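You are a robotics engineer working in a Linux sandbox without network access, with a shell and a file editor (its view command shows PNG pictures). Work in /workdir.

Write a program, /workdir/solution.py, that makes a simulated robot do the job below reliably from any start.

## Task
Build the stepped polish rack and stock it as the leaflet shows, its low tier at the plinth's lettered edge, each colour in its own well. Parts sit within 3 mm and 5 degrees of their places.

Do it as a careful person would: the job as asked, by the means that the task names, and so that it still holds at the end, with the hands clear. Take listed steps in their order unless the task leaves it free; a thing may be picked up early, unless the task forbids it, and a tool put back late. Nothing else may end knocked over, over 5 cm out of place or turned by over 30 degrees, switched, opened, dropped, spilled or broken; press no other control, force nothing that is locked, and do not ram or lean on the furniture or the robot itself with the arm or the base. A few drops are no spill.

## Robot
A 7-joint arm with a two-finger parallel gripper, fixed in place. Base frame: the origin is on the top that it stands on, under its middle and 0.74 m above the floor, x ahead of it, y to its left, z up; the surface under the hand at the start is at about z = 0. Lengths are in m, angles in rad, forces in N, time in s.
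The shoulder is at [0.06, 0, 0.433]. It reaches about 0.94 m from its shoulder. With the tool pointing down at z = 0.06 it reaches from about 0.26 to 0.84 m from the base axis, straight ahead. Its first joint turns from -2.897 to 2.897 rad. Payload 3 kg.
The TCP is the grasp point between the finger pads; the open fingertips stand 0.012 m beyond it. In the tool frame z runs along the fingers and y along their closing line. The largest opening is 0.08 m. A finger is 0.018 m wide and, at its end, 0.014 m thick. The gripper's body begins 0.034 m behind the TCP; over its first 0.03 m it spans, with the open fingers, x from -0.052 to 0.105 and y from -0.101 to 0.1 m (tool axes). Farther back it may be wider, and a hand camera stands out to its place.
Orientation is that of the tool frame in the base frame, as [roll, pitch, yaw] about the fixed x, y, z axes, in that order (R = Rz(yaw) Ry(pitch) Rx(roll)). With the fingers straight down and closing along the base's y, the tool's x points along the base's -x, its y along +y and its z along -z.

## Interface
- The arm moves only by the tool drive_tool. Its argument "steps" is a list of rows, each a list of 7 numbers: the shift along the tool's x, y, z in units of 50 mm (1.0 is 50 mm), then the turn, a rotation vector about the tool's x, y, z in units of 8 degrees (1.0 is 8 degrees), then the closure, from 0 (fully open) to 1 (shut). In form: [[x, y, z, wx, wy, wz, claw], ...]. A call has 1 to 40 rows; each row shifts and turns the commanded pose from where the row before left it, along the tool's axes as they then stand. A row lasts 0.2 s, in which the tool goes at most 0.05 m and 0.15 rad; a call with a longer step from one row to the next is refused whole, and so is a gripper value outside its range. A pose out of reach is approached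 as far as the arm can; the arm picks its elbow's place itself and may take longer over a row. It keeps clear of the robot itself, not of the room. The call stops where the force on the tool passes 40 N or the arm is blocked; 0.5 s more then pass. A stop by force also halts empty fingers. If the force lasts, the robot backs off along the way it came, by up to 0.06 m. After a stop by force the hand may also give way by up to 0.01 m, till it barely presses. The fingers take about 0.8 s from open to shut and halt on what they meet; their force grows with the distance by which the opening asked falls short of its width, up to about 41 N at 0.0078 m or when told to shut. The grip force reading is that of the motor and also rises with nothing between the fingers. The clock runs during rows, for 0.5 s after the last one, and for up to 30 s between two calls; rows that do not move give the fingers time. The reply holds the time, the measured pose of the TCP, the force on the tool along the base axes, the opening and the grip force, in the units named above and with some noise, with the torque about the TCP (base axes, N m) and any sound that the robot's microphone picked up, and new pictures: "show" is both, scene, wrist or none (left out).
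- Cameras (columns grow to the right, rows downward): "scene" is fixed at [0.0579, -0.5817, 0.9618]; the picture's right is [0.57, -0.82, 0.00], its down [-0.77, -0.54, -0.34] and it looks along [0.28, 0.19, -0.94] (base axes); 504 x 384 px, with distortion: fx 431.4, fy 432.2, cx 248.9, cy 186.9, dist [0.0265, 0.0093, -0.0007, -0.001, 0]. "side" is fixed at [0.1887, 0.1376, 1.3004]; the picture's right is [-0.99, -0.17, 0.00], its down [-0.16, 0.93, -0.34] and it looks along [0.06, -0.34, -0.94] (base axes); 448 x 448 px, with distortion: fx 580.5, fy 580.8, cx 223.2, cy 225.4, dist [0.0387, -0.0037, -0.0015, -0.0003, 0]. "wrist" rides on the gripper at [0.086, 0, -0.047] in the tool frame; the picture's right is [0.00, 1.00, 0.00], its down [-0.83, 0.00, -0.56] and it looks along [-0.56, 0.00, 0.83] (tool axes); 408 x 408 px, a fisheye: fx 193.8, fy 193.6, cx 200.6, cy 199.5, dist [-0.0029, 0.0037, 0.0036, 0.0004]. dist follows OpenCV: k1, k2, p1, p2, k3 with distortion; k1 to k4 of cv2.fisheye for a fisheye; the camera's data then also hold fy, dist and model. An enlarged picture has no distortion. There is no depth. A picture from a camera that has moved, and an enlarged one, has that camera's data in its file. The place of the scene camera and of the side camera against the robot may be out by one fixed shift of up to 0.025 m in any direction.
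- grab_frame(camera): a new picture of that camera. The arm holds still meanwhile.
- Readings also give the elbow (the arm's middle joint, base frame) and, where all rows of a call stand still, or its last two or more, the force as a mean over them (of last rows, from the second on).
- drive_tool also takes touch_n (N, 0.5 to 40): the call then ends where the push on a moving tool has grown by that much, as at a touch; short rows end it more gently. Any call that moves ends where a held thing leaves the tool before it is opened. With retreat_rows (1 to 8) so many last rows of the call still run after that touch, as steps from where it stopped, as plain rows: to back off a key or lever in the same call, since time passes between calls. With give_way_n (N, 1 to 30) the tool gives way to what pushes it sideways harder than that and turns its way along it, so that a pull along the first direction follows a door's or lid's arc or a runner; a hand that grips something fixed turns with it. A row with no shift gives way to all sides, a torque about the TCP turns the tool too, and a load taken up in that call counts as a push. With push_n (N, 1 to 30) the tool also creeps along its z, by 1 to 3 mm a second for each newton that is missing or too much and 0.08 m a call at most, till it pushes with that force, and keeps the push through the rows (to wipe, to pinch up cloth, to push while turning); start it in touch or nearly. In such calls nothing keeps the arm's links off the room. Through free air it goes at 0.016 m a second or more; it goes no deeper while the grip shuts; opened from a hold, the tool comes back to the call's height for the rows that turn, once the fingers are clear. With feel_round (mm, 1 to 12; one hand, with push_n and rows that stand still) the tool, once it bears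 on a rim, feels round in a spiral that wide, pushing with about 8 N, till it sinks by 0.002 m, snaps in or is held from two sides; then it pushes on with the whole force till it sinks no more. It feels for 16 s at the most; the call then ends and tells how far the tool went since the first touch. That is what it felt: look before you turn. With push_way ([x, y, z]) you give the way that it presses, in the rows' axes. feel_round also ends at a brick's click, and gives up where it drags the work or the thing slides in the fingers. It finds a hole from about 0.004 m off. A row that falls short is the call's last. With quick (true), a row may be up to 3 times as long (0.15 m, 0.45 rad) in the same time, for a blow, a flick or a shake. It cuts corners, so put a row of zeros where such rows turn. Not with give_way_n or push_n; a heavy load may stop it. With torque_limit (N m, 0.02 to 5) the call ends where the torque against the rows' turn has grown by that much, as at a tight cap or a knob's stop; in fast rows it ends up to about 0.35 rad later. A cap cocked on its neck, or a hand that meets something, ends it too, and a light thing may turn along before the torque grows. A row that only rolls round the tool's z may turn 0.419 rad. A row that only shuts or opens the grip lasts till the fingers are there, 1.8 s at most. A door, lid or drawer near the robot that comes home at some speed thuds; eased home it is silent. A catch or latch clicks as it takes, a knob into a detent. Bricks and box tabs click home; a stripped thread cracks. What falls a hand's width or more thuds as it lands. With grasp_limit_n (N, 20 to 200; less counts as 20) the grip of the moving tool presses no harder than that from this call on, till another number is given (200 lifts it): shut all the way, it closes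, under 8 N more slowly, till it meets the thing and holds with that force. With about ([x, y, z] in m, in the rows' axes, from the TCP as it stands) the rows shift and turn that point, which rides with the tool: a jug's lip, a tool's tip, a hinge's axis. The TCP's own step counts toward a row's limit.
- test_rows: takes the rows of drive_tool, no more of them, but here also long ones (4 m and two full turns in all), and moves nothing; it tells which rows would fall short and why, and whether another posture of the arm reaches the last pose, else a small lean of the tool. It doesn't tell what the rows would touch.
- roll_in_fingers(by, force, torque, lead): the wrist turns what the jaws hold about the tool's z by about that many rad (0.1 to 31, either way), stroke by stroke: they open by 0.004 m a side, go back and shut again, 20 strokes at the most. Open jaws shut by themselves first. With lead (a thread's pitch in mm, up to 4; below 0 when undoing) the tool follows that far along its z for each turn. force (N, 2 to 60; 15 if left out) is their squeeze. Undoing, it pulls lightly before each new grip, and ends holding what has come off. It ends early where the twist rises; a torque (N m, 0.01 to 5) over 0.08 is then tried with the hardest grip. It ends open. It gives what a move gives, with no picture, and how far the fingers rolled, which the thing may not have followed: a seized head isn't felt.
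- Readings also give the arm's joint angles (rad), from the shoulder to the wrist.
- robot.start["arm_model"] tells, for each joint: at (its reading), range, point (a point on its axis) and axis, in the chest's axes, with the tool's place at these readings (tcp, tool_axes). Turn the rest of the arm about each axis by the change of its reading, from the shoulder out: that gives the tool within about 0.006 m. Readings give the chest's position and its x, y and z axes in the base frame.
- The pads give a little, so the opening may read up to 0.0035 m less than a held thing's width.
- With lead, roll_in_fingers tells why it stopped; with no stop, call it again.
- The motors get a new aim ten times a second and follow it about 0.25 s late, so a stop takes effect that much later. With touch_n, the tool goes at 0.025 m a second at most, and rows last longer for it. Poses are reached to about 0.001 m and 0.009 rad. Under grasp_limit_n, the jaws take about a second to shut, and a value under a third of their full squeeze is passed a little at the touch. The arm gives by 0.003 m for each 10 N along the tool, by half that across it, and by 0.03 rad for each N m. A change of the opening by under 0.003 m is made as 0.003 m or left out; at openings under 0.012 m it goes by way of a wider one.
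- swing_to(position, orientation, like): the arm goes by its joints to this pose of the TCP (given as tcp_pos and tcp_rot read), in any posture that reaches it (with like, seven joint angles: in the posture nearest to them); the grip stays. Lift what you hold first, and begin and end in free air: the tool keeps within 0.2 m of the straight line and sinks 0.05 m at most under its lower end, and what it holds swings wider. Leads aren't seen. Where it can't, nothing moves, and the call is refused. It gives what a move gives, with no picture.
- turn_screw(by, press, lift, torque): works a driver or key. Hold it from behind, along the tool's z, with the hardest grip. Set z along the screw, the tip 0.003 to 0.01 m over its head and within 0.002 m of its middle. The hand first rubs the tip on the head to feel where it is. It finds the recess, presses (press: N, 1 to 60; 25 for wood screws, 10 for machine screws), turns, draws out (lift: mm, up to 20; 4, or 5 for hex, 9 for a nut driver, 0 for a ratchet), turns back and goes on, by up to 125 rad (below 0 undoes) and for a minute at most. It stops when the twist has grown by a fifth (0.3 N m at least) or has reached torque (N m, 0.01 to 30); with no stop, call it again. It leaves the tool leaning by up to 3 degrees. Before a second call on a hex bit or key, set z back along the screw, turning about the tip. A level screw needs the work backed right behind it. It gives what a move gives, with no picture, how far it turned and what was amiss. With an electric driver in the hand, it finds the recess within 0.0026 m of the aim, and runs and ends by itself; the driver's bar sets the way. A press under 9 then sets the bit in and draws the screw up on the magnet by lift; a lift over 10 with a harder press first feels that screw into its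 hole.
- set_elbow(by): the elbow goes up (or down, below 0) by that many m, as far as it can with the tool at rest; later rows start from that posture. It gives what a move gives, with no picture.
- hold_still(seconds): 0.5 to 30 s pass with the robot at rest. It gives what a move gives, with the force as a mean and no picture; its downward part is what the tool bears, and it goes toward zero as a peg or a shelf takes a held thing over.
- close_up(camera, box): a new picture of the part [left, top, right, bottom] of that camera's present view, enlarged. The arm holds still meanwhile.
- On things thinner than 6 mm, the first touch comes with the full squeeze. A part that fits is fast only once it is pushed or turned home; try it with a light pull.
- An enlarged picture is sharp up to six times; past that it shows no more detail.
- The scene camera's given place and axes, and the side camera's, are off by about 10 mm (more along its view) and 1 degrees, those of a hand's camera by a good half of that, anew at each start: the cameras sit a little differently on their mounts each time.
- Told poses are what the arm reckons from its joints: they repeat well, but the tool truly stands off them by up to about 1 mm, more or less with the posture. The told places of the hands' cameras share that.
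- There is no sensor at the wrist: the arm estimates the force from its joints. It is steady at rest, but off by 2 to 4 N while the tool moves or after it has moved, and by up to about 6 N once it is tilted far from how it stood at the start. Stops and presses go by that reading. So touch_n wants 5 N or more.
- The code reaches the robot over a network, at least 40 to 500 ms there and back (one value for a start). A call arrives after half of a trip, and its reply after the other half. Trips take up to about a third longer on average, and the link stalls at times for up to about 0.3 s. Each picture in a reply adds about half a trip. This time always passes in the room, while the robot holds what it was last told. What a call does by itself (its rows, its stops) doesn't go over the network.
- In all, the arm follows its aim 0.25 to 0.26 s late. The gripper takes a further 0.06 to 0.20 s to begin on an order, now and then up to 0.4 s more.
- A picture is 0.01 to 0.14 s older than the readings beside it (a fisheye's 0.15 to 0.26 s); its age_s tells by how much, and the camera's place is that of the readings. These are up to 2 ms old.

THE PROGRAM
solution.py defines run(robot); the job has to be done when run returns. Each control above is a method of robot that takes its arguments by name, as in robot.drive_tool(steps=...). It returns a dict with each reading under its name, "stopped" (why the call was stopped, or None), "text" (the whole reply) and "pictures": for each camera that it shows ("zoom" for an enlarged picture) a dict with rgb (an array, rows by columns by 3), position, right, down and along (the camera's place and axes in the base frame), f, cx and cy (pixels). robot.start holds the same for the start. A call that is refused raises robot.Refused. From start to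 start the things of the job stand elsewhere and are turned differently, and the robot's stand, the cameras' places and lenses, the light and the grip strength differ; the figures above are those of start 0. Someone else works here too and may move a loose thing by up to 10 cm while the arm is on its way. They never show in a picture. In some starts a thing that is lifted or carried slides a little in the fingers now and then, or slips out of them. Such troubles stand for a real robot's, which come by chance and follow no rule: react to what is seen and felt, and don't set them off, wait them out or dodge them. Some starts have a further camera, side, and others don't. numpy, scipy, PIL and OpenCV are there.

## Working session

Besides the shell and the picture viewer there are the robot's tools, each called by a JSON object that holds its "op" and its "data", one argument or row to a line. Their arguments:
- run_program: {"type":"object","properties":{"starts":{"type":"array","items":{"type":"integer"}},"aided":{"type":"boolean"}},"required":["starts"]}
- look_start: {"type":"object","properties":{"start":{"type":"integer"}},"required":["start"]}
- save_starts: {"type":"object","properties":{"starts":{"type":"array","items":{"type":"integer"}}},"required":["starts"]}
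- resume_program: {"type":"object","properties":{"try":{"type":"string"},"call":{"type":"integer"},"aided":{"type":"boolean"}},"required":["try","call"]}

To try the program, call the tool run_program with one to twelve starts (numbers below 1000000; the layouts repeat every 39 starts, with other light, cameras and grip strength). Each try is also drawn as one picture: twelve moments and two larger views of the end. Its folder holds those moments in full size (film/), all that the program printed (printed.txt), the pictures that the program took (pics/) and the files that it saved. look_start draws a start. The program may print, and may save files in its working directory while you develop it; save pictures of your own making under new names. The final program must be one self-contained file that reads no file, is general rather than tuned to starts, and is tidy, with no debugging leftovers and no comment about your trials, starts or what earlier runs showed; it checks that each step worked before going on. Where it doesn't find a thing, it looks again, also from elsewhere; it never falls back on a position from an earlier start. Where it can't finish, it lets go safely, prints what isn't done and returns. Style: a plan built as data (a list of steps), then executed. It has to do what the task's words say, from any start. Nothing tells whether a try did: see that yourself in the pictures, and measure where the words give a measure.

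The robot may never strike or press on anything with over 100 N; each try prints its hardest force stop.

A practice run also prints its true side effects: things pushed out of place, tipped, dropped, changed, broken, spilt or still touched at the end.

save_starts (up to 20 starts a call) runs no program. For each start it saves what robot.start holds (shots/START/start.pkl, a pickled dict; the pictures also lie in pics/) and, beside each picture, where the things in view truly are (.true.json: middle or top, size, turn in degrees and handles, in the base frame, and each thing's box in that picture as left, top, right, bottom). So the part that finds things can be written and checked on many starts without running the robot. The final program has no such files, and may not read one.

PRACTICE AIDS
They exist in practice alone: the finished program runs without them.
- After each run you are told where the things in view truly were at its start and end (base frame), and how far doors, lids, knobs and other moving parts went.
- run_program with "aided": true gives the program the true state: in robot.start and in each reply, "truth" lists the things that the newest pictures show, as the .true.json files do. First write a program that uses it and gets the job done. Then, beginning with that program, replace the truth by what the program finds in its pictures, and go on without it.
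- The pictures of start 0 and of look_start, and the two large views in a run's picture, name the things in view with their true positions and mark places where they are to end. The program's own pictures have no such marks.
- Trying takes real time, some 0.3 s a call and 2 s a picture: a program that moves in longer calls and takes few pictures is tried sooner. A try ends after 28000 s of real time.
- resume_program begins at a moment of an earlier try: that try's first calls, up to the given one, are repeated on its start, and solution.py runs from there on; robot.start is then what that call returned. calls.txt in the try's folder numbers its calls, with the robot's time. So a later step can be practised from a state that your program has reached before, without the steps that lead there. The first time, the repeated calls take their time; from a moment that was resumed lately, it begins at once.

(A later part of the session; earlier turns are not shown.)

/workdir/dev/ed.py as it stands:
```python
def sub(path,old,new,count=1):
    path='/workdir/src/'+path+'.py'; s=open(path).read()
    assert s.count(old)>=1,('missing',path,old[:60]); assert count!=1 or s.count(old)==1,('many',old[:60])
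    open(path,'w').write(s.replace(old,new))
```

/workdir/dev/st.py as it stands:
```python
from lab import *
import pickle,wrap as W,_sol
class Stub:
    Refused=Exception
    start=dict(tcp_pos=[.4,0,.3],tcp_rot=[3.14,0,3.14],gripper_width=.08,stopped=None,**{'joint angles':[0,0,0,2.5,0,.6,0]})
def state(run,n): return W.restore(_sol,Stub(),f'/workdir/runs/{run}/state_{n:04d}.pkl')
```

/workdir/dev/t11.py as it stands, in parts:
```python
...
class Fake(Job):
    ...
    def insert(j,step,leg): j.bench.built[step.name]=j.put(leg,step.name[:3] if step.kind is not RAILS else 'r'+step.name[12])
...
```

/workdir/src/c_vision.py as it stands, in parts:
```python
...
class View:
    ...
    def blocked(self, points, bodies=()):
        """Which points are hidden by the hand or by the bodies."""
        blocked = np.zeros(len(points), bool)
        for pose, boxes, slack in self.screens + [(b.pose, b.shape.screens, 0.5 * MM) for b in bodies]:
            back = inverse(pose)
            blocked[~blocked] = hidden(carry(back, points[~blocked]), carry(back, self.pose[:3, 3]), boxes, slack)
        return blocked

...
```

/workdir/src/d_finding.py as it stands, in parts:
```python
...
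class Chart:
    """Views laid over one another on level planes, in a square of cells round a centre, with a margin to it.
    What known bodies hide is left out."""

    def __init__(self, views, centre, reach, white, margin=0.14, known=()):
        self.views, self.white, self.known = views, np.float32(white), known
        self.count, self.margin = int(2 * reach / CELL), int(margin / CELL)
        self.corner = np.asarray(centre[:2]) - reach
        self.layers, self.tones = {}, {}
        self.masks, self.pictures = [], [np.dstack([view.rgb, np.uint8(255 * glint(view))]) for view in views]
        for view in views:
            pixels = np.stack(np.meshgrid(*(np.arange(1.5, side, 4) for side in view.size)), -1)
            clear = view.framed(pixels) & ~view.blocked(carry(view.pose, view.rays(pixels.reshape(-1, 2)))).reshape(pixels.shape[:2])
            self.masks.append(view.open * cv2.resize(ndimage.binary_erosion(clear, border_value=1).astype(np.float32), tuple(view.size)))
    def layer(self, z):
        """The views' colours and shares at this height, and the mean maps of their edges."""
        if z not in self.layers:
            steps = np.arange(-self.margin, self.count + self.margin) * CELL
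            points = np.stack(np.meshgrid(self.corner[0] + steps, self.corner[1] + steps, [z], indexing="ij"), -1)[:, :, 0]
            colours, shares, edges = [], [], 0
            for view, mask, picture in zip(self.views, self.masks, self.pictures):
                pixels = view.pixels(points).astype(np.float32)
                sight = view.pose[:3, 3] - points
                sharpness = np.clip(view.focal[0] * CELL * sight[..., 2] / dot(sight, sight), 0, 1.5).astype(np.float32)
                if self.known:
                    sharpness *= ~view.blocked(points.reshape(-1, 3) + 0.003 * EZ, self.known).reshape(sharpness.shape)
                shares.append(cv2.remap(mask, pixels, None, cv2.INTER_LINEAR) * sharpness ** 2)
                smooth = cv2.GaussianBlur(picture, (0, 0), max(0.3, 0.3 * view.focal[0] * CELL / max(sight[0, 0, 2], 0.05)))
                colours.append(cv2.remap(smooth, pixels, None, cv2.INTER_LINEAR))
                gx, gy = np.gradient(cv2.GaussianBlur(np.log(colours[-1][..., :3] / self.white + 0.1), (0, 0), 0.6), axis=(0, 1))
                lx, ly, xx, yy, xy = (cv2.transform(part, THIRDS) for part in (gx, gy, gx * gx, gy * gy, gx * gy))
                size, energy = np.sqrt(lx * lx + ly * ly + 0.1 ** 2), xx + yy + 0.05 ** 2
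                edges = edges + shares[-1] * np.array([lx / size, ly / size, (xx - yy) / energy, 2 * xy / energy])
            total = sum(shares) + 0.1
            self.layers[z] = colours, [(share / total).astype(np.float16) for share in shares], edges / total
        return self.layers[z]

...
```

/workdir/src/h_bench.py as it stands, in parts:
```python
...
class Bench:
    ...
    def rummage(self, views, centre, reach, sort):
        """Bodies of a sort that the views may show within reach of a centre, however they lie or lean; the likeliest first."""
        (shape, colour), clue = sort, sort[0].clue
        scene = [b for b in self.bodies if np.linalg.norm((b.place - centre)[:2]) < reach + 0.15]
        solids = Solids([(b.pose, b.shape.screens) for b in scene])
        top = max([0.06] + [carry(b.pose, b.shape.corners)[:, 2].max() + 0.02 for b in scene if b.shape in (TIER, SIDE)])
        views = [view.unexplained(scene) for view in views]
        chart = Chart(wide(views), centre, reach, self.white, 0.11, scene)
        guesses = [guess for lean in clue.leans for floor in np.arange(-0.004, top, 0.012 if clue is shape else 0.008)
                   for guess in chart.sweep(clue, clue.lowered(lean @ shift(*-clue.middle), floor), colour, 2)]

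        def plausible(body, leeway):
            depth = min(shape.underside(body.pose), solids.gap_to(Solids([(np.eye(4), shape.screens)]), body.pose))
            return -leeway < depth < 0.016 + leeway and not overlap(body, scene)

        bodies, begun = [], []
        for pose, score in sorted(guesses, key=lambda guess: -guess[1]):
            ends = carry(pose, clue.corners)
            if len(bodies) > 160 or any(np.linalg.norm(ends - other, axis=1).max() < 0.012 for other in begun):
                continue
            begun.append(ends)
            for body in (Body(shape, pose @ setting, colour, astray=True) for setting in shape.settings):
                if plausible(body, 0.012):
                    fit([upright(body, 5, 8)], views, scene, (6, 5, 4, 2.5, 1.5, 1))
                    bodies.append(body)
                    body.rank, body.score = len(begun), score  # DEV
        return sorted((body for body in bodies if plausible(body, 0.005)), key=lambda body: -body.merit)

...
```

```bash
cd /workdir && cat src/i_routes.py src/j_scout.py
```

```text
# ---------------------------------------------------------------- choosing grasps, routes and viewpoints

SLACK = 4.5 * MM
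FOLDED = 2.96


@dataclass(eq=False)
class Leg:
    """One end of a transfer: the part's pose there, the tool's way out as shifts, and the joints at its end."""
    pose: np.ndarray
    way: list
    cost: float
    joints: np.ndarray = None


@dataclass(eq=False)
class Transfer:
    part: Body
    grasp: Grasp
    take: Leg
    put: Leg

    @property
    def cost(self):
        return self.grasp.cost + self.take.cost + self.put.cost


def along(way, pose):
    return [shift(*step) @ pose for step in way]


def legs(kind, grasp, poses, ways, room, slack=0.0, touch=0.0):
    """The legs that the hand has room for if it may stay high by slack, and the part seem to graze things by touch;
    the cheapest first."""
    bare, laden = hand(grasp.opening), hand(grasp.width, (inverse(grasp.pose), kind.shape.solids))
    found = []
    for pose in poses:
        tool = pose @ grasp.pose
        if tool[2, 2] > -0.45 or carry(tool, fingertips(grasp.opening))[:, 2].min() < kind.shape.underside(pose) - 0.5 * MM:
            continue
        at_part = crowding(min(room.hand_gap(bare, shift(z=slack) @ tool), room.hand_gap(bare, backed_off(tool))), 0.012)
        for extra, way in ways if at_part < math.inf else []:
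            route = along(way, tool)
            passed = between(route[1], route[-1], 0.02)
            cost = extra + max(at_part, crowding(min(room.hand_gap(laden, p) for p in passed) + MM + touch, 0.008))
            found.append(Leg(pose, way, float(cost)))
            if cost <= extra + at_part:
                break
    return sorted((leg for leg in found if leg.cost < math.inf), key=lambda leg: leg.cost)


def best_leg(options, grasp, room, near, limit=math.inf):
    """The leg that is cheapest, and under a limit, once the arm's posture counts too; or None."""
    best = None
    for leg in options:
        if leg.cost >= limit:
            break
        cost, joints = room.posture(along(leg.way, leg.pose @ grasp.pose), near)
        if leg.cost + cost < limit:
            best, limit = Leg(leg.pose, leg.way, leg.cost + cost, joints), leg.cost + cost - 0.1
    return best


def ways_out(kind, place):
    """Straight up, up a little and then away from the robot or towards it, or aslant; each with its cost."""
    up, outward = (kind.depth + 0.008) * EZ, unit((place - SHOULDER) * (1, 1, 0))
    return ([(cost, [0 * up, up, up + rise * EZ + out * outward]) for cost, rise, out in
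             ((0, 0.04, 0), (0.5, 0.04, 0.04), (1, 0.03, 0.08), (1, 0.04, -0.05))]
            + [(12, [0 * up, aside, 2 * aside + 0.04 * EZ]) for aside in circle(0.02, 0.008, 8)])


def ways_in(step, seat):
    """From the seat up to where the part waits: inward of its mates, so that the camera sees them."""
    kind = step.kind
    inward = -np.sign(np.mean([point[0] for _, point, _ in step.mates]))
    hover = seat[:3, :3] @ (np.array(kind.hover) * (inward, 1, 1)) + kind.depth * EZ
    return [(0, [0 * EZ, hover[2] * EZ, hover]), (1, [0 * EZ, hover[2] * EZ]), (2, [0 * EZ, (kind.depth + 0.012) * EZ])]


def best_transfer(kind, rooms, targets, put_ways, joints, rough):
    """The cheapest way to bring one of the parts, each given with the room round it, to one of the targets; or None."""
    targets = [target @ twin for target in targets for twin in kind.twins]
    choices = [(grasp, part, kind.twins) for grasp in kind.grasps for part in rooms]
    choices += [(grasp, part, spins(1)) for part in rooms if part.astray or part.lean > 0.1 for grasp in improvised(kind, part.pose)]
    best, limit = None, math.inf
    for grasp, part, twins in sorted(choices, key=lambda choice: choice[0].cost):
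        if grasp.cost < limit and (rough or not grasp.rough):
            room = rooms[part]
            takes = legs(kind, grasp, [part.pose @ twin for twin in twins], ways_out(kind, part.place), room, touch=3 * MM * part.astray)
            puts = legs(kind, grasp.settled, targets, put_ways, room, SLACK * (kind is RAILS)) if takes else []
            take = best_leg(takes, grasp, room, joints, limit - grasp.cost - puts[0].cost) if puts else None
            put = best_leg(puts, grasp.settled, room, take.joints, limit - grasp.cost - take.cost) if take else None
            if put:
                best = Transfer(part, grasp, take, put)
                limit = best.cost - 0.1
    return best


def next_transfer(kind, rooms, stages, joints):
    """The transfer that brings a part to the earliest of the stages (targets, ways there), provided that it can be
    brought on from there to the first; or None."""
    for k, (targets, ways) in enumerate(stages):
        while transfer := best_transfer(kind, rooms, targets, ways, joints, rough=k > 0):
            moved = Body(kind.shape, transfer.put.pose, astray=True)
            if k == 0 or next_transfer(kind, {moved: rooms[transfer.part]}, stages[:k], transfer.put.joints):
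                return transfer
            targets = [target for target in targets if not np.allclose(target[:3, 2:], moved.pose[:3, 2:])]
    return None


def rises(room, solids, pose, joints):
    """The pose and ever higher ones to which the tool can go straight up; each with the joints there."""
    found = [(pose, joints)]
    near = min(room.gap_along(joints[None], solids), 0.01)
    for height in (0.025, 0.05, 0.08, 0.12, 0.17, 0.23):
        passed = follow(found[-1][1], between(found[-1][0], shift(z=height) @ pose, 0.02))
        if passed is None or passed[-1, 3] > max(FOLDED, joints[3]) or room.gap_along(passed, solids) < near - MM:
            break
        found.append((shift(z=height) @ pose, passed[-1]))
    return found


def swept(first, last):
    return np.linspace(first, last, 2 + int(np.abs(last - first).max() / 0.04))


def roominess(room, solids, pose):
    return min(room.hand_gap(solids, pose), solids.underside(pose) - 2 * TRAY_FLOOR)


def passable(room, solids, passed, margins):
    """Whether the hand keeps these margins in the postures passed, and the arm half as much."""
    return ((room.arm_gaps(passed) > margins / 2).all()
            and all(roominess(room, solids, pose) > margin for pose, margin in zip(forward(passed)[0], margins)))


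def detour(room, solids, first, last, ample):
    """Postures that lead from first to last round all obstacles, found by growing a random tree from each; or None."""
    ends = np.array([first, last])
    spare = np.array([min(roominess(room, solids, forward(end)[0][0]), 2 * room.arm_gaps(end)[0]) - MM for end in ends])

    def free(one, other):
        passed = swept(one, other)
        margins = (spare + 0.02 * np.abs(passed[:, None] - ends).max(2)).min(1)
        return passable(room, solids, passed, np.minimum(margins, ample))

    def nearest(tree, joints):
        return min(tree, key=lambda path: np.abs(path[-1] - joints) @ (2, 2, 1, 2, 1, 1, 0.5))

    random, trees = np.random.default_rng(0), [[[first]], [[last]]]
    for count in range(600):
        wish = first + (last - first) * random.uniform(0, 1, 7) + random.normal(0, 0.3, 7) - (0, 0.3, 0, 0.15, 0, 0, 0)
        path = nearest(trees[count % 2], wish)
        step = path[-1] + (wish - path[-1]) * min(1, random.uniform(0.1, 0.7) / np.abs(wish - path[-1]).max())
        step = np.clip(step, JOINT_RANGE[:, 0] + 0.05, JOINT_RANGE[:, 1] - 0.05)
        if free(path[-1], step):
            trees[count % 2].append(path + [step])
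            other = nearest(trees[1 - count % 2], step)
            if free(step, other[-1]):
                stops = (path + [step] + other[::-1])[::-1 if count % 2 else 1]
                kept = [0]
                while kept[-1] < len(stops) - 1:
                    kept.append(next(k for k in range(len(stops) - 1, kept[-1], -1) if free(stops[kept[-1]], stops[k])))
                return [stops[k] for k in kept[1:]]
    return None


def passage(room, solids, start, start_joints, end, end_joints):
    """The lowest roomy passage between two poses: the pose to climb to, the postures to swing to, and the pose
    at the last of these."""
    climbs, descents = rises(room, solids, start, start_joints), rises(room, solids, end, end_joints)
    pairs = sorted(itertools.product(range(len(climbs)), range(len(descents))), key=lambda pair: pair[0] ** 2 + pair[1] ** 2)
    for ample in (0.026, 0.014, 0.005):
        for (here, first), (there, last) in ((climbs[i], descents[j]) for i, j in pairs):
            passed = swept(first, last)
            if passable(room, solids, passed, np.full(len(passed), ample)):
                return here, [last], there
        (here, first), (there, last) = climbs[:3][-1], descents[:3][-1]
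        stops = detour(room, solids, first, last, ample)
        if stops:
            return here, stops, there
    raise Hindrance("there is no clear way for the arm")


def viewpoint(room, solids, target, eyes, screens, near):
    """The best tool pose and joints from which the camera, at one of the eyes (cost, place), sees the target; or None."""
    options = []
    for (extra, eye), azimuth, pitch in itertools.product(eyes, range(0, 360, 20), (0, 20, -20)):
        tool = leaning((0, 0, 0), azimuth, pitch)
        tool[:3, 3] = eye - carry(tool, MOUNT[:3, 3])
        sight = unit(carry(inverse(tool @ MOUNT), target))
        if sight[2] > 0.75 and sight[1] < 0.2 and not any(
                hidden(carry(inverse(b.pose), [target]), carry(inverse(b.pose), eye), b.shape.screens, MM)[0] for b in screens):
            options.append((extra + 4 * (1 - sight[2]) + (pitch / 40) ** 2 + crowding(room.hand_gap(solids, tool) - 0.01), tool))
    best, least = None, math.inf
    for cost, tool in sorted(options, key=lambda option: option[0]):
        if cost >= least:
            break
        strained, joints = room.posture([tool], near)
        if cost + strained < least:
            best, least = (tool, joints), cost + strained
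    return best


# ---------------------------------------------------------------- getting about and looking round

def lettering(plinth, sign, view):
    """How much more upright strokes show in the middle of one of the plinth's long faces than beside it."""
    xs, zs = np.arange(-0.04, 0.04, 0.2 * MM), np.arange(0.005, 0.0145, 0.5 * MM)
    points = carry(plinth.pose, np.stack(np.meshgrid(xs, [sign * PLINTH_Y], zs), -1)[0])
    face = np.log(view.colours(view.pixels(points)).mean(2) + 8)
    strokes = (ndimage.gaussian_filter(face, (1.5, 2)) - ndimage.gaussian_filter(face, (10, 2))) ** 2
    seen = view.sees(points.reshape(-1, 3)).reshape(face.shape).all(1)
    middle, beside = seen & (np.abs(xs) < 0.012), seen & (np.abs(xs) > 0.022)
    return math.sqrt(strokes[middle].mean() / strokes[beside].mean()) if min(middle.sum(), beside.sum()) > 40 else None


class Scout:
    """Takes the hand and its camera about the work place, and keeps the bench's picture of it true."""

    def __init__(self, robot):
        self.arm, self.bench = Arm(robot), Bench()
        self.bench.ground.append(self.arm.pose[:3, 3])
        self.grasp = None
        self.bearings = itertools.cycle(np.array([90, 90, 55, 125]) * DEG)

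    def solids(self):
        loads = [(inverse(self.grasp.pose), self.bench.held.shape.solids)] if self.bench.held else []
        return hand(self.arm.opening, *loads)

    def look(self, points=(), field=0.07):
        """Pictures of the surroundings, in which a held part counts as a screen."""
        held = self.bench.held
        return [view.screened(view.tool @ inverse(self.grasp.pose), held.shape) if held else view for view in self.arm.look(points, field)]

    def travel(self, pose, joints):
        arm = self.arm
        try:
            here, stops, there = passage(self.bench.room(), self.solids(), arm.goal, arm.joints, pose, joints)
            arm.move(here)
            for stop in stops[:-1]:
                arm.swing(stop)
            arm.swing(stops[-1], there)
            arm.move(pose, stride=0.015)
        except Hindrance:
            self.bench.balks.append(pose)
            raise

    def overlook(self, place):
        """Takes the camera high over a place and looks down."""
        azimuth, radius = math.atan2(*(place - SHOULDER)[1::-1]), np.linalg.norm((place - SHOULDER)[:2])
        spot = SHOULDER * (1, 1, 0) + np.clip(radius, 0.33, 0.6) * heading(azimuth) + 0.32 * EZ
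        pose = aim(spot, azimuth + math.pi, 20 * DEG)
        joints = self.bench.room().posture([pose], self.arm.joints)[1]
        if joints is None:
            return []
        self.travel(pose, joints)
        return self.look()

    def peer(self, target, eyes, points=(), field=0.07, screens=()):
        """Looks at a target from the best of the eyes (cost, place) that the camera can get to."""
        for _ in range(3):
            spot = viewpoint(self.bench.room(), self.solids(), target, eyes, screens, self.arm.joints)
            if spot is None:
                break
            try:
                self.travel(*spot)
                return self.look(points, field)
            except Hindrance as hindrance:
                print(f"another viewpoint is needed: {hindrance}")
        return []

    def circle_round(self, place, height, count, points=(), field=0.07):
        """Looks at a place from that many sides, other ones each time, from about that height or more."""
        views = []
        for azimuth in np.arange(count) * 2 * math.pi / count + math.atan2(*(place - SHOULDER)[1::-1]) + next(self.bearings):
            eyes = [(12 * up + abs(swerve) + 20 * (0.08 - out), place * (1, 1, 0) + out * heading(azimuth + swerve) + (height + up) * EZ)
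                    for up in (0, 0.05, 0.11) for swerve in (0, 0.6, -0.6) for out in (0.08, 0.04)]
            views += self.peer(place, eyes, points, field)
        return views

    # ---- the first look round

    def survey(self):
        bench, views, visited = self.bench, [], []
        place = bench.ground[0]
        while place is not None:
            visited.append(place)
            for view in self.overlook(place):
                views.append(view)
                bench.loose = [b for b in bench.loose if b.shape in (PLINTH, TIER)]
                bench.add_landmarks(view)
                bench.calibrate(views, self.arm.mount, (12, 12, 8, 6, 4, 3, 2, 1.5, 1))
                bench.discover(views, np.mean(visited, 0), 0.62)
                bench.ground += [b.place for b in bench.bodies if b.shape in (PLINTH, TIER)]
            place = self.next_outlook(visited)
        if not bench.all_of(PLINTH):
            raise Absence("the plinth is not to be seen")
        return views

    def next_outlook(self, visited):
        def remoteness(place):
            return min(np.linalg.norm((place - other)[:2]) for other in visited)

        places = [b.place for b in self.bench.bodies if b.shape is not LEAFLET]
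        for group in ([PLINTH], [TIER, SIDE], [RAIL, BOTTLE]):
            known = [b.place for b in self.bench.bodies if b.shape in group]
            if known and remoteness(np.median(known, 0)) > 0.12 and len(visited) < 6:
                self.bench.ground.append(np.median(known, 0))
                return np.median(known, 0)
        if self.bench.missing():
            fan = [SHOULDER * (1, 1, 0) + radius * heading(azimuth * DEG) for radius in (0.33, 0.5) for azimuth in range(-105, 106, 15)]
            fan = [p for p in fan if remoteness(p) > 0.15 and min(np.linalg.norm((p - q)[:2]) for q in places + visited[:1]) < 0.2]
            return min(fan, key=remoteness, default=None) if len(visited) < 9 else None
        return None

    def find_front(self, views):
        """Turns the plinth's axes so that its lettered face is the front."""
        bench = self.bench
        plinth = bench.all_of(PLINTH)[0]
        marks = {}
        for sign in (-1, 1):
            face = carry(plinth.pose, (0, sign * PLINTH_Y, PLINTH_TOP / 2))
            eyes = [(cost + abs(x) * 5, carry(plinth.pose, (x, sign * (PLINTH_Y + out), up))) for x in (0, -0.06, 0.06)
                    for cost, out, up in ((0, 0.09, 0.17), (0.3, 0.11, 0.22), (0.6, 0.06, 0.16), (1.2, 0.06, 0.21), (2, 0.04, 0.16))]
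            near = self.peer(face, eyes, [face], 0.09, [b for b in bench.bodies if b is not plinth])
            if near:
                views += near
                bench.calibrate(views, self.arm.mount, (6, 4, 3, 2, 1.5, 1, 0.7))
                marks[sign] = lettering(plinth, sign, views[-1])
        say("lettering", marks, plinth.support, "missing", [(s.name, c) for s, c in bench.missing()])
        votes = sum(sign * math.log(mark / 1.8) for sign, mark in marks.items() if mark)
        if abs(votes) < 0.2 or plinth.support < 0.5:
            bench.loose = []
            raise Trouble("the plinth's lettering cannot be made out")
        if votes > 0:
            plinth.pose = plinth.pose @ turn(EZ * math.pi)
        bench.loose = [b for b in bench.loose if b.shape in (PLINTH, TIER)]
        bench.discover(views, plinth.place, 0.62)
        bench.loose.remove(plinth)
        bench.built["plinth"] = plinth
        bench.ground += [point for b in bench.bodies if b.shape is not LEAFLET for point in carry(b.pose, b.shape.corners)]

    # ---- finding things again

    def search_rack(self):
        bench = self.bench
        views = self.circle_round(bench.built["plinth"].place, 0.38, 3)
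        bench.find_rack(views)
        if bench.rack_lost:
            raise Absence("the rack is not to be seen")
        bench.review(views)

    def search(self, step):
        """Looks for a step's part round its last place, however it may lie there, and then everywhere."""
        bench, sort = self.bench, step.sort
        fellows = [b for b in bench.loose + bench.vacated if b.shape is sort[0]] or [bench.built["plinth"]]
        place = bench.last_seen.get(sort, np.mean([b.place for b in fellows], 0)) * (1, 1, 0.5)
        top = max([0.12] + [carry(b.pose, b.shape.corners)[:, 2].max() for b in bench.built.values()])
        views = self.circle_round(place, top + 0.14, 3)
        if np.linalg.norm((place - bench.built["plinth"].place)[:2]) < 0.2:
            bench.find_rack(views)
            if self.note_seated(step, views):
                return
        bench.review(views)
        bench.discover(views, place, 0.3, sure=0.6)
        if sort in bench.missing():
            guesses = bench.half_seated(step, views) + bench.rummage(views, place, 0.13, sort)
            self.examine(sorted(guesses, key=lambda body: -body.merit), views)
        if sort in bench.missing():
            known = np.array([b.place for b in bench.bodies + bench.vacated if b.shape is not LEAFLET])
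            for spot in (known[known[:, 1].argmin()], bench.built["plinth"].place, known[known[:, 1].argmax()]):
                views += self.overlook(spot)
            bench.review(views)
            bench.discover(views, place, 0.62)
        if sort in bench.missing():
            self.examine(bench.rummage(views, place, 0.3, sort), views)
        if sort in bench.missing():
            raise Absence("the part is not to be seen")

    def examine(self, guesses, views):
        """Takes a closer look at the likeliest guesses, and admits the first that stands it."""
        bench = self.bench
        for _ in range(2):
            say("   guesses", [(np.round(b.place * 1000), round(b.support, 2), round(b.evidence)) for b in guesses[:6]])
            if not guesses or guesses[0].support < 0.35:
                return
            place, shape = guesses[0].place, guesses[0].shape
            alike = [b for b in guesses if np.linalg.norm(b.place - place) < 0.04]
            guesses = [b for b in guesses if b not in alike]
            bench.fixtures.append(alike[0])
            try:
                near = self.circle_round(place, place[2] + 0.16, 2, [place], 2.2 * np.abs(shape.corners - shape.middle).max())
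            finally:
                bench.fixtures.remove(alike[0])
            near, far = ([view.unexplained(bench.bodies) for view in group] for group in (near, views))
            for body in alike[:8]:
                fit([upright(body, 4, 8)], far + near, bench.bodies, (4, 2.5, 1.5, 1, 0.7))
                judge(body, near, bench.bodies + [body])
                body.views = tuple(near)
            best = max(alike[:8], key=lambda body: body.merit)
            say("   examined", best.place * 1000, best.pose[2, :3], "%.2f %.0f" % (best.support, best.evidence))
            bench.admit(best, views + near, 0.45)
            if best in bench.loose:
                return

    def inspect(self):
        """Looks the rack over from its front, and strikes off those of its uppermost parts that are not in their seats."""
        bench, views = self.bench, []
        rack = bench.built["plinth"].pose
        for x in (-0.05, 0.05):
            eyes = [(cost, carry(rack, (x, y, z))) for cost, y, z in ((0, -0.13, 0.27), (0.5, -0.09, 0.29), (1.5, -0.03, 0.31), (3, 0.05, 0.33))]
            views += self.peer(carry(rack, (0, 0, 0.1)), eyes, [carry(rack, (x, 0, 0.11))], 0.15)
        bench.find_rack(views)
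        done = [step for step in PLAN if step.name in bench.built]
        for step in done:
            if not any(step.name in other.hosts for other in done) and not self.note_seated(step, views):
                place = bench.built[step.name].place
                if not self.note_seated(step, self.circle_round(place, place[2] + 0.19, 2, [place], 0.16)):
                    bench.lose(bench.built[step.name])
        bench.shaken = False

    def note_seated(self, step, views):
        """Counts a step as done if the views show its part in its seat; gives the part as they show it."""
        part = None if self.bench.rack_lost else self.bench.seated(step, views)
        if part:
            self.bench.built[step.name] = Body(part.shape, self.bench.seat(step), part.colour)
        return part
```

```bash
cd /workdir && cat src/k_job.py; cat dev/t45.py
```

```text
# ---------------------------------------------------------------- the job

TOUCH = 7
ALWAYS = True  # DEV
ATTEMPTS, ROUNDS = 6, 6
NEAREST = 0.255
PECKS = [(0, 0), (0, 0), (0.7, 0), (-0.7, 0), (0, 0.7), (0, -0.7)]
SLIPS = ([(drop, 0, 0, twist) for twist in (0, -4, 4, -8, 8, -13, 13) for drop in (0, 3, 7, 12, 18, 24)]
         + [(0, stray, 0, 0) for stray in (-6, 6, -12, 12)] + [(0, 0, roll, 0) for roll in (-5, 5, -10, 10)])
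SETTING_DOWN = [(0, [0 * EZ, 0.025 * EZ, 0.045 * EZ])]


class Job(Scout):
    """Carries out the steps of the plan."""

    def __init__(self, robot):
        super().__init__(robot)
        self.step = self.taken = None

    # ---- handling one part

    def take(self, kind, transfer):
        arm, bench, part, grasp = self.arm, self.bench, transfer.part, transfer.grasp
        part.pose = transfer.take.pose
        arm.set_fingers(grasp.opening)
        self.travel(along(transfer.take.way, part.pose @ grasp.pose)[-1], transfer.take.joints)
        views = arm.look(carry(part.pose, kind.marks), 0.08)
        if not bench.confirm(part, views):
            raise Trouble("the part is not where it was")
        bench.review(views[:1], part)
        if bench.missing():
            bench.discover(views, part.place, 0.25, sure=0.6)
        route = along(transfer.take.way, part.pose @ grasp.pose)
        if bench.room(part).hand_gap(hand(grasp.opening), route[0]) < -MM:
            raise Trouble("the part has shifted")
        arm.move(backed_off(route[0]))
        if not (arm.drive(backed_off(route[0], 0.007), stride=0.005, touch_n=TOUCH) and arm.drive(route[0], stride=0.002, touch_n=TOUCH)):
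            arm.move(backed_off(arm.pose, MM))
        if gap(arm.goal, route[0])[0] > grasp.spare + 0.5 * MM:
            bench.balks.append(route[0])
            raise Trouble("the fingers met something")
        arm.set_fingers(0)
        if not max(grasp.width - 0.006, 0.0007) < arm.opening < grasp.width + 0.003:
            bench.balks.append(route[0])
            arm.set_fingers(grasp.opening)
            raise Trouble("the fingers did not close on the part")
        bench.pick_up(part)
        self.taken = grasp.settled.pose @ shift(*offset(route[0], arm.goal)[:3] * (1, 0, 1))
        self.grasp, arm.holding = replace(grasp.settled, pose=self.taken), arm.opening
        arm.move(route[1], stride=0.006)
        arm.move(route[2])

    def measure_grip(self, kind, points=()):
        """Finds how the part sits in the fingers, however it has slid; gives the views, which also cover the points.
        The pads centre the part, so what it seems to lie off their middle goes into the camera's calibration."""
        arm, bench, part = self.arm, self.bench, self.bench.held
        views = arm.look([*carry(arm.pose @ inverse(self.grasp.pose), kind.marks), *points])
        tool, rolls = views[0].tool, self.grasp.rolls
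        play, loose = np.maximum(kind.play, 3 * rolls), (1, 0, 1, kind is RAILS, 1, rolls)

        def slip_of(pose):
            return offset(np.eye(4), inverse(tool) @ pose @ self.taken)

        def fitted(pose, reaches):
            body = Body(part.shape if rolls else part.shape.close, tool @ nudge(slip_of(pose) * loose) @ inverse(self.taken))
            fit([Freedom([body], tool, spread((2, 0.7, 2.5), play))], views, bench.bodies, reaches)
            return body

        best, merit = None, -1.0
        for drop, stray, *angles in SLIPS:
            doubt = 0.004 * drop + 0.015 * abs(stray) + sum((0.2 + 0.005 * abs(angle)) / ease for angle, ease in zip(angles, play) if angle)
            if 0.9 - doubt > merit:
                slipped = shift(*drop * MM * downhill(tool)) @ tool @ shift(stray * MM) @ turn(np.r_[angles, 0] * DEG)
                body = fitted(slipped @ inverse(self.grasp.pose), (4, 2.5, 1.5, 1))
                best, merit = max((best, merit), (body, body.support - doubt), key=lambda pair: pair[1])
        body = fitted(best.pose, (2.5, 1.5, 1, 0.7))
        aside = slip_of(body.pose)[1]
        arm.mount.pose = shift(x=-aside * (body.support > 0.7)) @ arm.mount.pose
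        part.pose, part.support = shift(*-aside * tool[:3, 1]) @ body.pose, body.support
        self.grasp.pose = inverse(part.pose) @ tool
        return views

    def lower(self, goal, clearance):
        """Brings the tool over a goal and down till the part touches, or the hand nearly does;
        tells how far short of the goal it stays."""
        arm, room, bare = self.arm, self.bench.room(), hand(self.arm.opening)
        over = shift(z=clearance) @ goal
        arm.move(shift(z=max(0, arm.goal[2, 3] - over[2, 3])) @ over, over, stride=0.008)
        ends = [shift(z=z) @ goal for z in np.arange(-0.006, clearance, 0.5 * MM)]
        arm.drive(next((end for end in ends if room.hand_gap(bare, end) > 0.7 * MM), over), stride=0.003, touch_n=TOUCH)
        return arm.pose[2, 3] - goal[2, 3]

    def let_go(self):
        """Opens the fingers and draws them back; the part counts as lost till it is seen again."""
        self.arm.set_fingers(self.grasp.opening)
        self.give_up_part(lingers=True)
        self.arm.move(backed_off(self.arm.goal), stride=0.01)

    def give_up_part(self, lingers):
        bench = self.bench
        bench.held.pose = self.arm.pose @ inverse(self.grasp.pose)
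        bench.lose(bench.held, lingers)
        bench.held = None

    def peck(self, kind, mouths, locate):
        """Lowers the held part into the holes with these mouths; locate gives its pose there from fresh views."""
        arm, waiting = self.arm, self.arm.goal
        for aside in PECKS:
            seat = locate(self.measure_grip(kind, mouths))
            short = self.lower(seat @ shift(*np.array(aside) * MM) @ self.grasp.pose, kind.depth + 0.005)
            if self.is_in(kind, seat, short):
                return arm.move(shift(z=0.7 * MM) @ arm.goal)
            arm.move(shift(z=waiting[2, 3] - arm.goal[2, 3]) @ arm.goal, waiting, stride=0.008)
        self.grasp.rough = True
        raise Trouble("the part does not go in")

    def is_in(self, kind, seat, short):
        """Whether the lowered part is in its holes. Unless it touched at just their depth, it may have turned in the
        fingers instead, and a look has to tell. Where the hand had to stop high, it may still fall a little."""
        touched = bool(self.arm.stopped)
        allowed = 3 * MM if touched else 0.6 * kind.depth
        if short > allowed or (touched and abs(short) < 1.5 * MM and not ALWAYS):
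            return short < allowed
        self.measure_grip(kind)
        off = carry(self.bench.held.pose, kind.marks) - carry(seat, kind.marks)
        say("   is_in", touched, "%.1f" % (short * 1000), off[0] * 1000, off[-1] * 1000)
        return np.abs(off[:, :2]).max() < 3 * MM and -3 * MM < off[:, 2].min() and off[:, 2].max() < allowed

    def set_down(self, kind, leg):
        bench, part = self.bench, self.bench.held
        resting = Body(part.shape, leg.pose, part.colour, astray=kind is not RAILS or leg.pose[2, 2] < 0.9)

        def locate(views):
            holder = resting.holders[0]
            fit([upright(holder, (1, 1, 0.3), (0.05, 0.05, 0.4))], views, [part], (2.5, 1.5, 1, 0.7))
            return holder.pose

        self.travel(along(leg.way, leg.pose @ self.grasp.pose)[-1], leg.joints)
        if resting.holders:
            self.peck(kind, carry(leg.pose, kind.marks) - 0.015 * EZ, locate)
        else:
            self.measure_grip(kind)
            self.lower(leg.pose @ self.grasp.pose, 0.012)
        self.let_go()
        bench.loose.append(resting)

    def insert(self, step, leg):
        arm, bench, kind, part = self.arm, self.bench, step.kind, self.bench.held
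        twin = inverse(bench.seat(step)) @ leg.pose

        def locate(views):
            bench.measure_rack(views, step.hosts, part)
            if bench.rack_lost:
                raise Trouble("the rack is not where it was")
            return bench.seat(step) @ twin

        self.travel(along(leg.way, leg.pose @ self.grasp.pose)[-1], leg.joints)
        self.peck(kind, [carry(bench.built[host].pose, point) + kind.depth * EZ for host, point, _ in step.mates], locate)
        if kind is TIERS:
            self.draw_outward()
        release = arm.goal
        self.let_go()
        for _ in range(3):
            if self.check_seat(step, part).lean < 3.5 * DEG or kind is not RAILS or self.grasp.rolls:
                break
            self.straighten(release)

    def check_seat(self, step, part):
        """Looks from just above whether the part that was let go is in its seat; gives it as it shows there."""
        arm, bench = self.arm, self.bench
        arm.move(shift(z=0.02) @ arm.goal)
        aslant = shift(*-0.03 * bench.built["plinth"].pose[:3, 1]) @ arm.goal
        passed = follow(arm.joints, between(arm.goal, aslant, 0.01))
        if step.kind is RAILS and passed is not None and bench.room().gap_along(passed, self.solids()) > 0.008:
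            arm.move(aslant)
        views = arm.look(carry(part.pose, step.kind.marks) if step.kind is RAILS else ())
        bench.measure_rack(views, step.hosts, part)
        seated = self.note_seated(step, views)
        if not seated:
            bench.built.pop(step.name, None)
            bench.shaken = True
            raise Trouble("the part does not sit right")
        return seated

    def straighten(self, release):
        """Pinches a part that leans in its seat upright, from the pose in which it was let go."""
        arm = self.arm
        arm.move(shift(z=0.02) @ backed_off(release), backed_off(release))
        if arm.drive(shift(z=MM) @ release, stride=0.004, touch_n=TOUCH):
            arm.set_fingers(0)
            arm.set_fingers(self.grasp.opening)
        arm.move(backed_off(arm.goal), stride=0.01)

    def draw_outward(self):
        """Slides the rack a little away from the robot, by the tier in the hand, if it is too near to be stocked."""
        arm, bench = self.arm, self.bench
        plinth, start = bench.built["plinth"], arm.goal
        outward, back = (bench.held.place - SHOULDER) * (1, 1, 0), plinth.pose[:3, 1]
        way = shift(*back * min(NEAREST - np.linalg.norm(outward), bench.leeway))
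        others = bench.room(*bench.built.values()).things
        if (way[:3, 3] @ unit(outward) > 0.008 and unit(outward) @ back > 0.7
                and others.gap_to(PLINTH.body, way @ plinth.pose) > 0.005):
            arm.drive(way @ start, stride=0.004, touch_n=3 * TOUCH)
            moved = (arm.goal - start)[:3, 3]
            bench.leeway -= np.linalg.norm(moved)
            bench.place_rack(shift(*moved) @ plinth.pose)

    # ---- working through the plan

    def stages(self, step, part):
        """The poses that a step's part may be brought to, in groups with their ways there: its seat, then places to
        set it down. These are on the plinth for a side, and otherwise where other parts have been."""
        bench, kind, shape = self.bench, step.kind, step.kind.shape
        others = [b for b in bench.bodies + bench.fixtures if b is not part and b.shape is not shape.holder]
        stages = [([bench.seat(step)], ways_in(step, bench.seat(step)))]
        for stances in kind.stances:
            spots = [b.pose for b in bench.vacated if b.shape is (RAIL if kind is RAILS and len(stages) == 1 else TIER)]
            if kind is SIDES:
                spots = [bench.built["plinth"].pose @ shift(x, 0, PLINTH_TOP) for x in (0, -0.02, 0.02)]
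            poses = [spot @ shape.lowered(stance @ shift(*-shape.middle)) for spot in spots for stance in stances]
            things = Solids([(b.pose, b.shape.solids) for b in others])
            stages.append(([pose for pose in poses if things.gap_to(shape.body, shift(z=0.005) @ pose) > 0.003], SETTING_DOWN))
        return stages

    def put(self, step, leg):
        return self.set_down(step.kind, leg) if leg.way is SETTING_DOWN[0][1] else self.insert(step, leg)

    def go_on_with_held(self, step):
        """Fits the part that is still in the hand, or else sets it down."""
        kind, room = step.kind, self.bench.room()
        for poses, ways in self.stages(step, self.bench.held)[self.grasp.rough:]:
            options = legs(kind, self.grasp, [pose @ twin for pose in poses for twin in kind.twins], ways, room, SLACK)
            leg = best_leg(options, self.grasp, room, self.arm.joints)
            if leg:
                return self.put(step, leg)
        raise Impasse("there is no place for the part")

    def attempt(self, step):
        """Brings the step's part a stage further: into the rack, or to where it can be taken better."""
        bench, kind = self.bench, step.kind
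        if not bench.built:
            self.find_front(self.survey())
        if bench.rack_lost:
            self.search_rack()
        if bench.held:
            return self.go_on_with_held(step)
        if step.sort in bench.missing():
            return self.search(step)
        if bench.shaken:
            return self.inspect()
        parts = [b for b in bench.loose if (b.shape, b.colour) == step.sort]
        for group in [[b] for b in parts if b.astray] + [[b for b in parts if not b.astray]]:
            rooms = {part: bench.room(part) for part in group}
            transfer = rooms and next_transfer(kind, rooms, self.stages(step, group[0]), self.arm.joints)
            if transfer:
                self.take(kind, transfer)
                return self.put(step, transfer.put)
        for part in parts:
            if part.astray:
                bench.doubt(part)
                raise Absence("there is no way to take the part as it seems to lie")
        raise Impasse("there is no way to take the part")

    def recover(self):
        """Takes the hand back if it met trouble close to something, and notes a part that it has lost."""
        try:
            if roominess(self.bench.room(), self.solids(), self.arm.goal) < 0.012:
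                self.arm.drive(backed_off(self.arm.goal, 0.03), stride=0.01, touch_n=2 * TOUCH)
        except Trouble as trouble:
            print(trouble)
        if self.bench.held and self.arm.holding is None:
            self.give_up_part(lingers=False)
            self.bench.shaken = True

    def persist(self, name, action, done):
        """Repeats an action till its aim is reached or it has met too much trouble."""
        troubles = 0
        for _ in range(3 * ATTEMPTS):
            if done() or troubles >= ATTEMPTS:
                break
            try:
                action()
            except Trouble as trouble:
                print(f"{name}: {trouble}")
                troubles += trouble.weight
                self.recover()

    def empty_hand(self):
        """Sets a held part down on a resting place, or else lowers it till it touches and lets go."""
        arm = self.arm
        self.grasp.rough = True
        try:
            self.go_on_with_held(self.step)
        except Trouble:
            if arm.holding is None:
                raise
            arm.drive(shift(z=-self.solids().underside(arm.goal)) @ arm.goal, stride=0.005, touch_n=TOUCH)
            self.let_go()

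    def perform(self, step):
        self.step = step
        self.persist(step.name, lambda: self.attempt(step), lambda: step not in self.ready())
        self.persist(step.name, self.empty_hand, lambda: not self.bench.held)

    def withdraw(self):
        """Lifts the hand well clear of everything."""
        arm = self.arm
        arm.drive(rises(self.bench.room(), self.solids(), arm.goal, arm.joints)[:4][-1][0])

    def left_to_do(self):
        return [step for step in PLAN if step.name not in self.bench.built]

    def ready(self):
        return [step for step in self.left_to_do() if all(name in self.bench.built for name in step.needs)]


def run(robot):
    job = Job(robot)
    for count in range(ROUNDS):
        open_steps = job.left_to_do()
        for step in open_steps:
            job.perform(step)
        if count and job.left_to_do() == open_steps:
            break
        if not job.left_to_do():
            job.bench.shaken = True
            job.persist("last look", job.inspect, lambda: not job.bench.shaken)
        if not job.left_to_do():
            break
    job.withdraw()
    print("Not done: " + ", ".join(step.name for step in job.left_to_do()) if job.left_to_do() else "The rack is built and stocked.")
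"""t45.py RUN STATE [nviews] : rummage offline with the views of the search that began at a state"""
from show import *
import st,_sol,time
def case(run,n,k=3):
    job=st.state(run,n); B=job.bench
    F=[f for f in fits(run) if f['views'][-1][0]>n and len([v for v in f['views'] if v[0]>n])>=k and f['who'] in('rummage','refitted','fit_rack','seated')][0]
    V=restore(run,F); sort=[s for s in B.missing()][0]
    return B,V,sort,B.last_seen.get(sort,B.built['plinth'].place)*(1,1,.5)
if __name__=='__main__':
    ims=[]
    for a in sys.argv[1:]:
        run,n=a.split(':'); B,V,sort,place=case(run,int(n))
        t=time.time(); step=[s for s in PLAN if s.name not in B.built and s.sort==sort][0]; G=sorted(B.half_seated(step,V)+B.rummage(V,place,.13,sort),key=lambda b:-b.merit); print(a,sort[0].name,sort[1],[v.n for v in V],place*1000,'%.0fs'%(time.time()-t),len(G))
        for g in G[:5]: print('   ',g.place*1000,g.pose[2,:3],'%.2f %.0f'%(g.support,g.evidence),getattr(g,'rank',-1))
        ims+=[draw(v,G[:1],B.bodies+G[:1]) for v in V[:3]]
    mont(ims,'/workdir/view/a.png',3,.67)
```

```bash
cd /workdir && export OMP_NUM_THREADS=1 && cp -r src dev/src_024pre && python3 - <<'E'
import sys; sys.path.insert(0,'dev')
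from ed import sub
sub('d_finding','''    """Views laid over one another on level planes, in a square of cells round a centre, with a margin to it.
    What known bodies hide is left out."""

    def __init__(self, views, centre, reach, white, margin=0.14, known=()):
        self.views, self.white, self.known = views, np.float32(white), known''','''    """Views laid over one another on level planes, in a square of cells round a centre, with a margin to it."""

    def __init__(self, views, centre, reach, white, margin=0.14):
        self.views, self.white = views, np.float32(white)''')
sub('d_finding','''                if self.known:
                    sharpness *= ~view.blocked(points.reshape(-1, 3) + 0.003 * EZ, self.known).reshape(sharpness.shape)
''','')
sub('h_bench','self.white, 0.11, scene)','self.white, 0.11)')
E
rm -f view/a.png; time python3 dev/t45.py 023_start102:148 023_start84:298 023_start51:208 023_start84:380
```

```text
023_start102:148 tier  [151, 154, 157] [351.36 -16.46  45.35] 58s 112
    [351.62 -16.85  90.07] [-0.07  0.01  1.  ] 0.69 899 27
    [351.63 -16.83  90.07] [-0.07  0.01  1.  ] 0.69 898 45
    [351.63 -16.83  90.05] [-0.07  0.01  1.  ] 0.69 899 84
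    [351.63 -16.82  90.06] [-0.07  0.01  1.  ] 0.69 899 1
    [351.63 -16.83  90.07] [-0.07  0.01  1.  ] 0.69 898 141
023_start84:298 rail  [301, 304, 307] [378.84 -10.1   65.03] 15s 112
    [275.44  -5.81  70.66] [0.   0.46 0.89] 0.44 185 8
    [273.48  -6.69  71.87] [0.   0.58 0.81] 0.42 215 8
    [263.79  -6.06  63.25] [0.08 0.69 0.72] 0.34 240 2
    [291.52  -4.5   98.63] [-0.   -0.53 -0.85] 0.33 270 8
    [296.67  -2.06  93.55] [ 0.   -0.84 -0.54] 0.33 250 8
023_start51:208 rail  [211, 214, 217] [ 334.21 -359.75    4.72] 16s 65
    [ 372.84 -382.85  100.43] [-0.02 -0.86  0.5 ] 0.41 60 10
    [ 369.95 -382.83   97.28] [-0.   -0.7   0.72] 0.31 62 10
    [ 359.38 -357.15   86.94] [0.02 0.23 0.97] 0.25 187 27
    [ 278.41 -496.97  152.56] [-0.96 -0.02 -0.27] 0.25 276 14
    [ 355.59 -358.75   85.73] [-0.01  0.01  1.  ] 0.20 118 27
023_start84:380 rail  [386, 389, 392] [380.08 -10.23  64.2 ] 17s 86
    [379.71 -17.71  92.82] [-0.05 -0.9   0.42] 0.61 164 4
    [380.99 -17.5   97.35] [-0.02 -0.98  0.19] 0.58 180 4
    [378.12 -12.97  89.35] [-0.06 -0.78  0.63] 0.56 172 4
    [380.42 -16.82 105.9 ] [-0.01 -0.94 -0.34] 0.57 164 4
    [381.26 -17.34 101.78] [-0.01 -1.   -0.08] 0.55 179 4
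real	1m46.913s
user	1m47.019s
sys	0m0.306s
```

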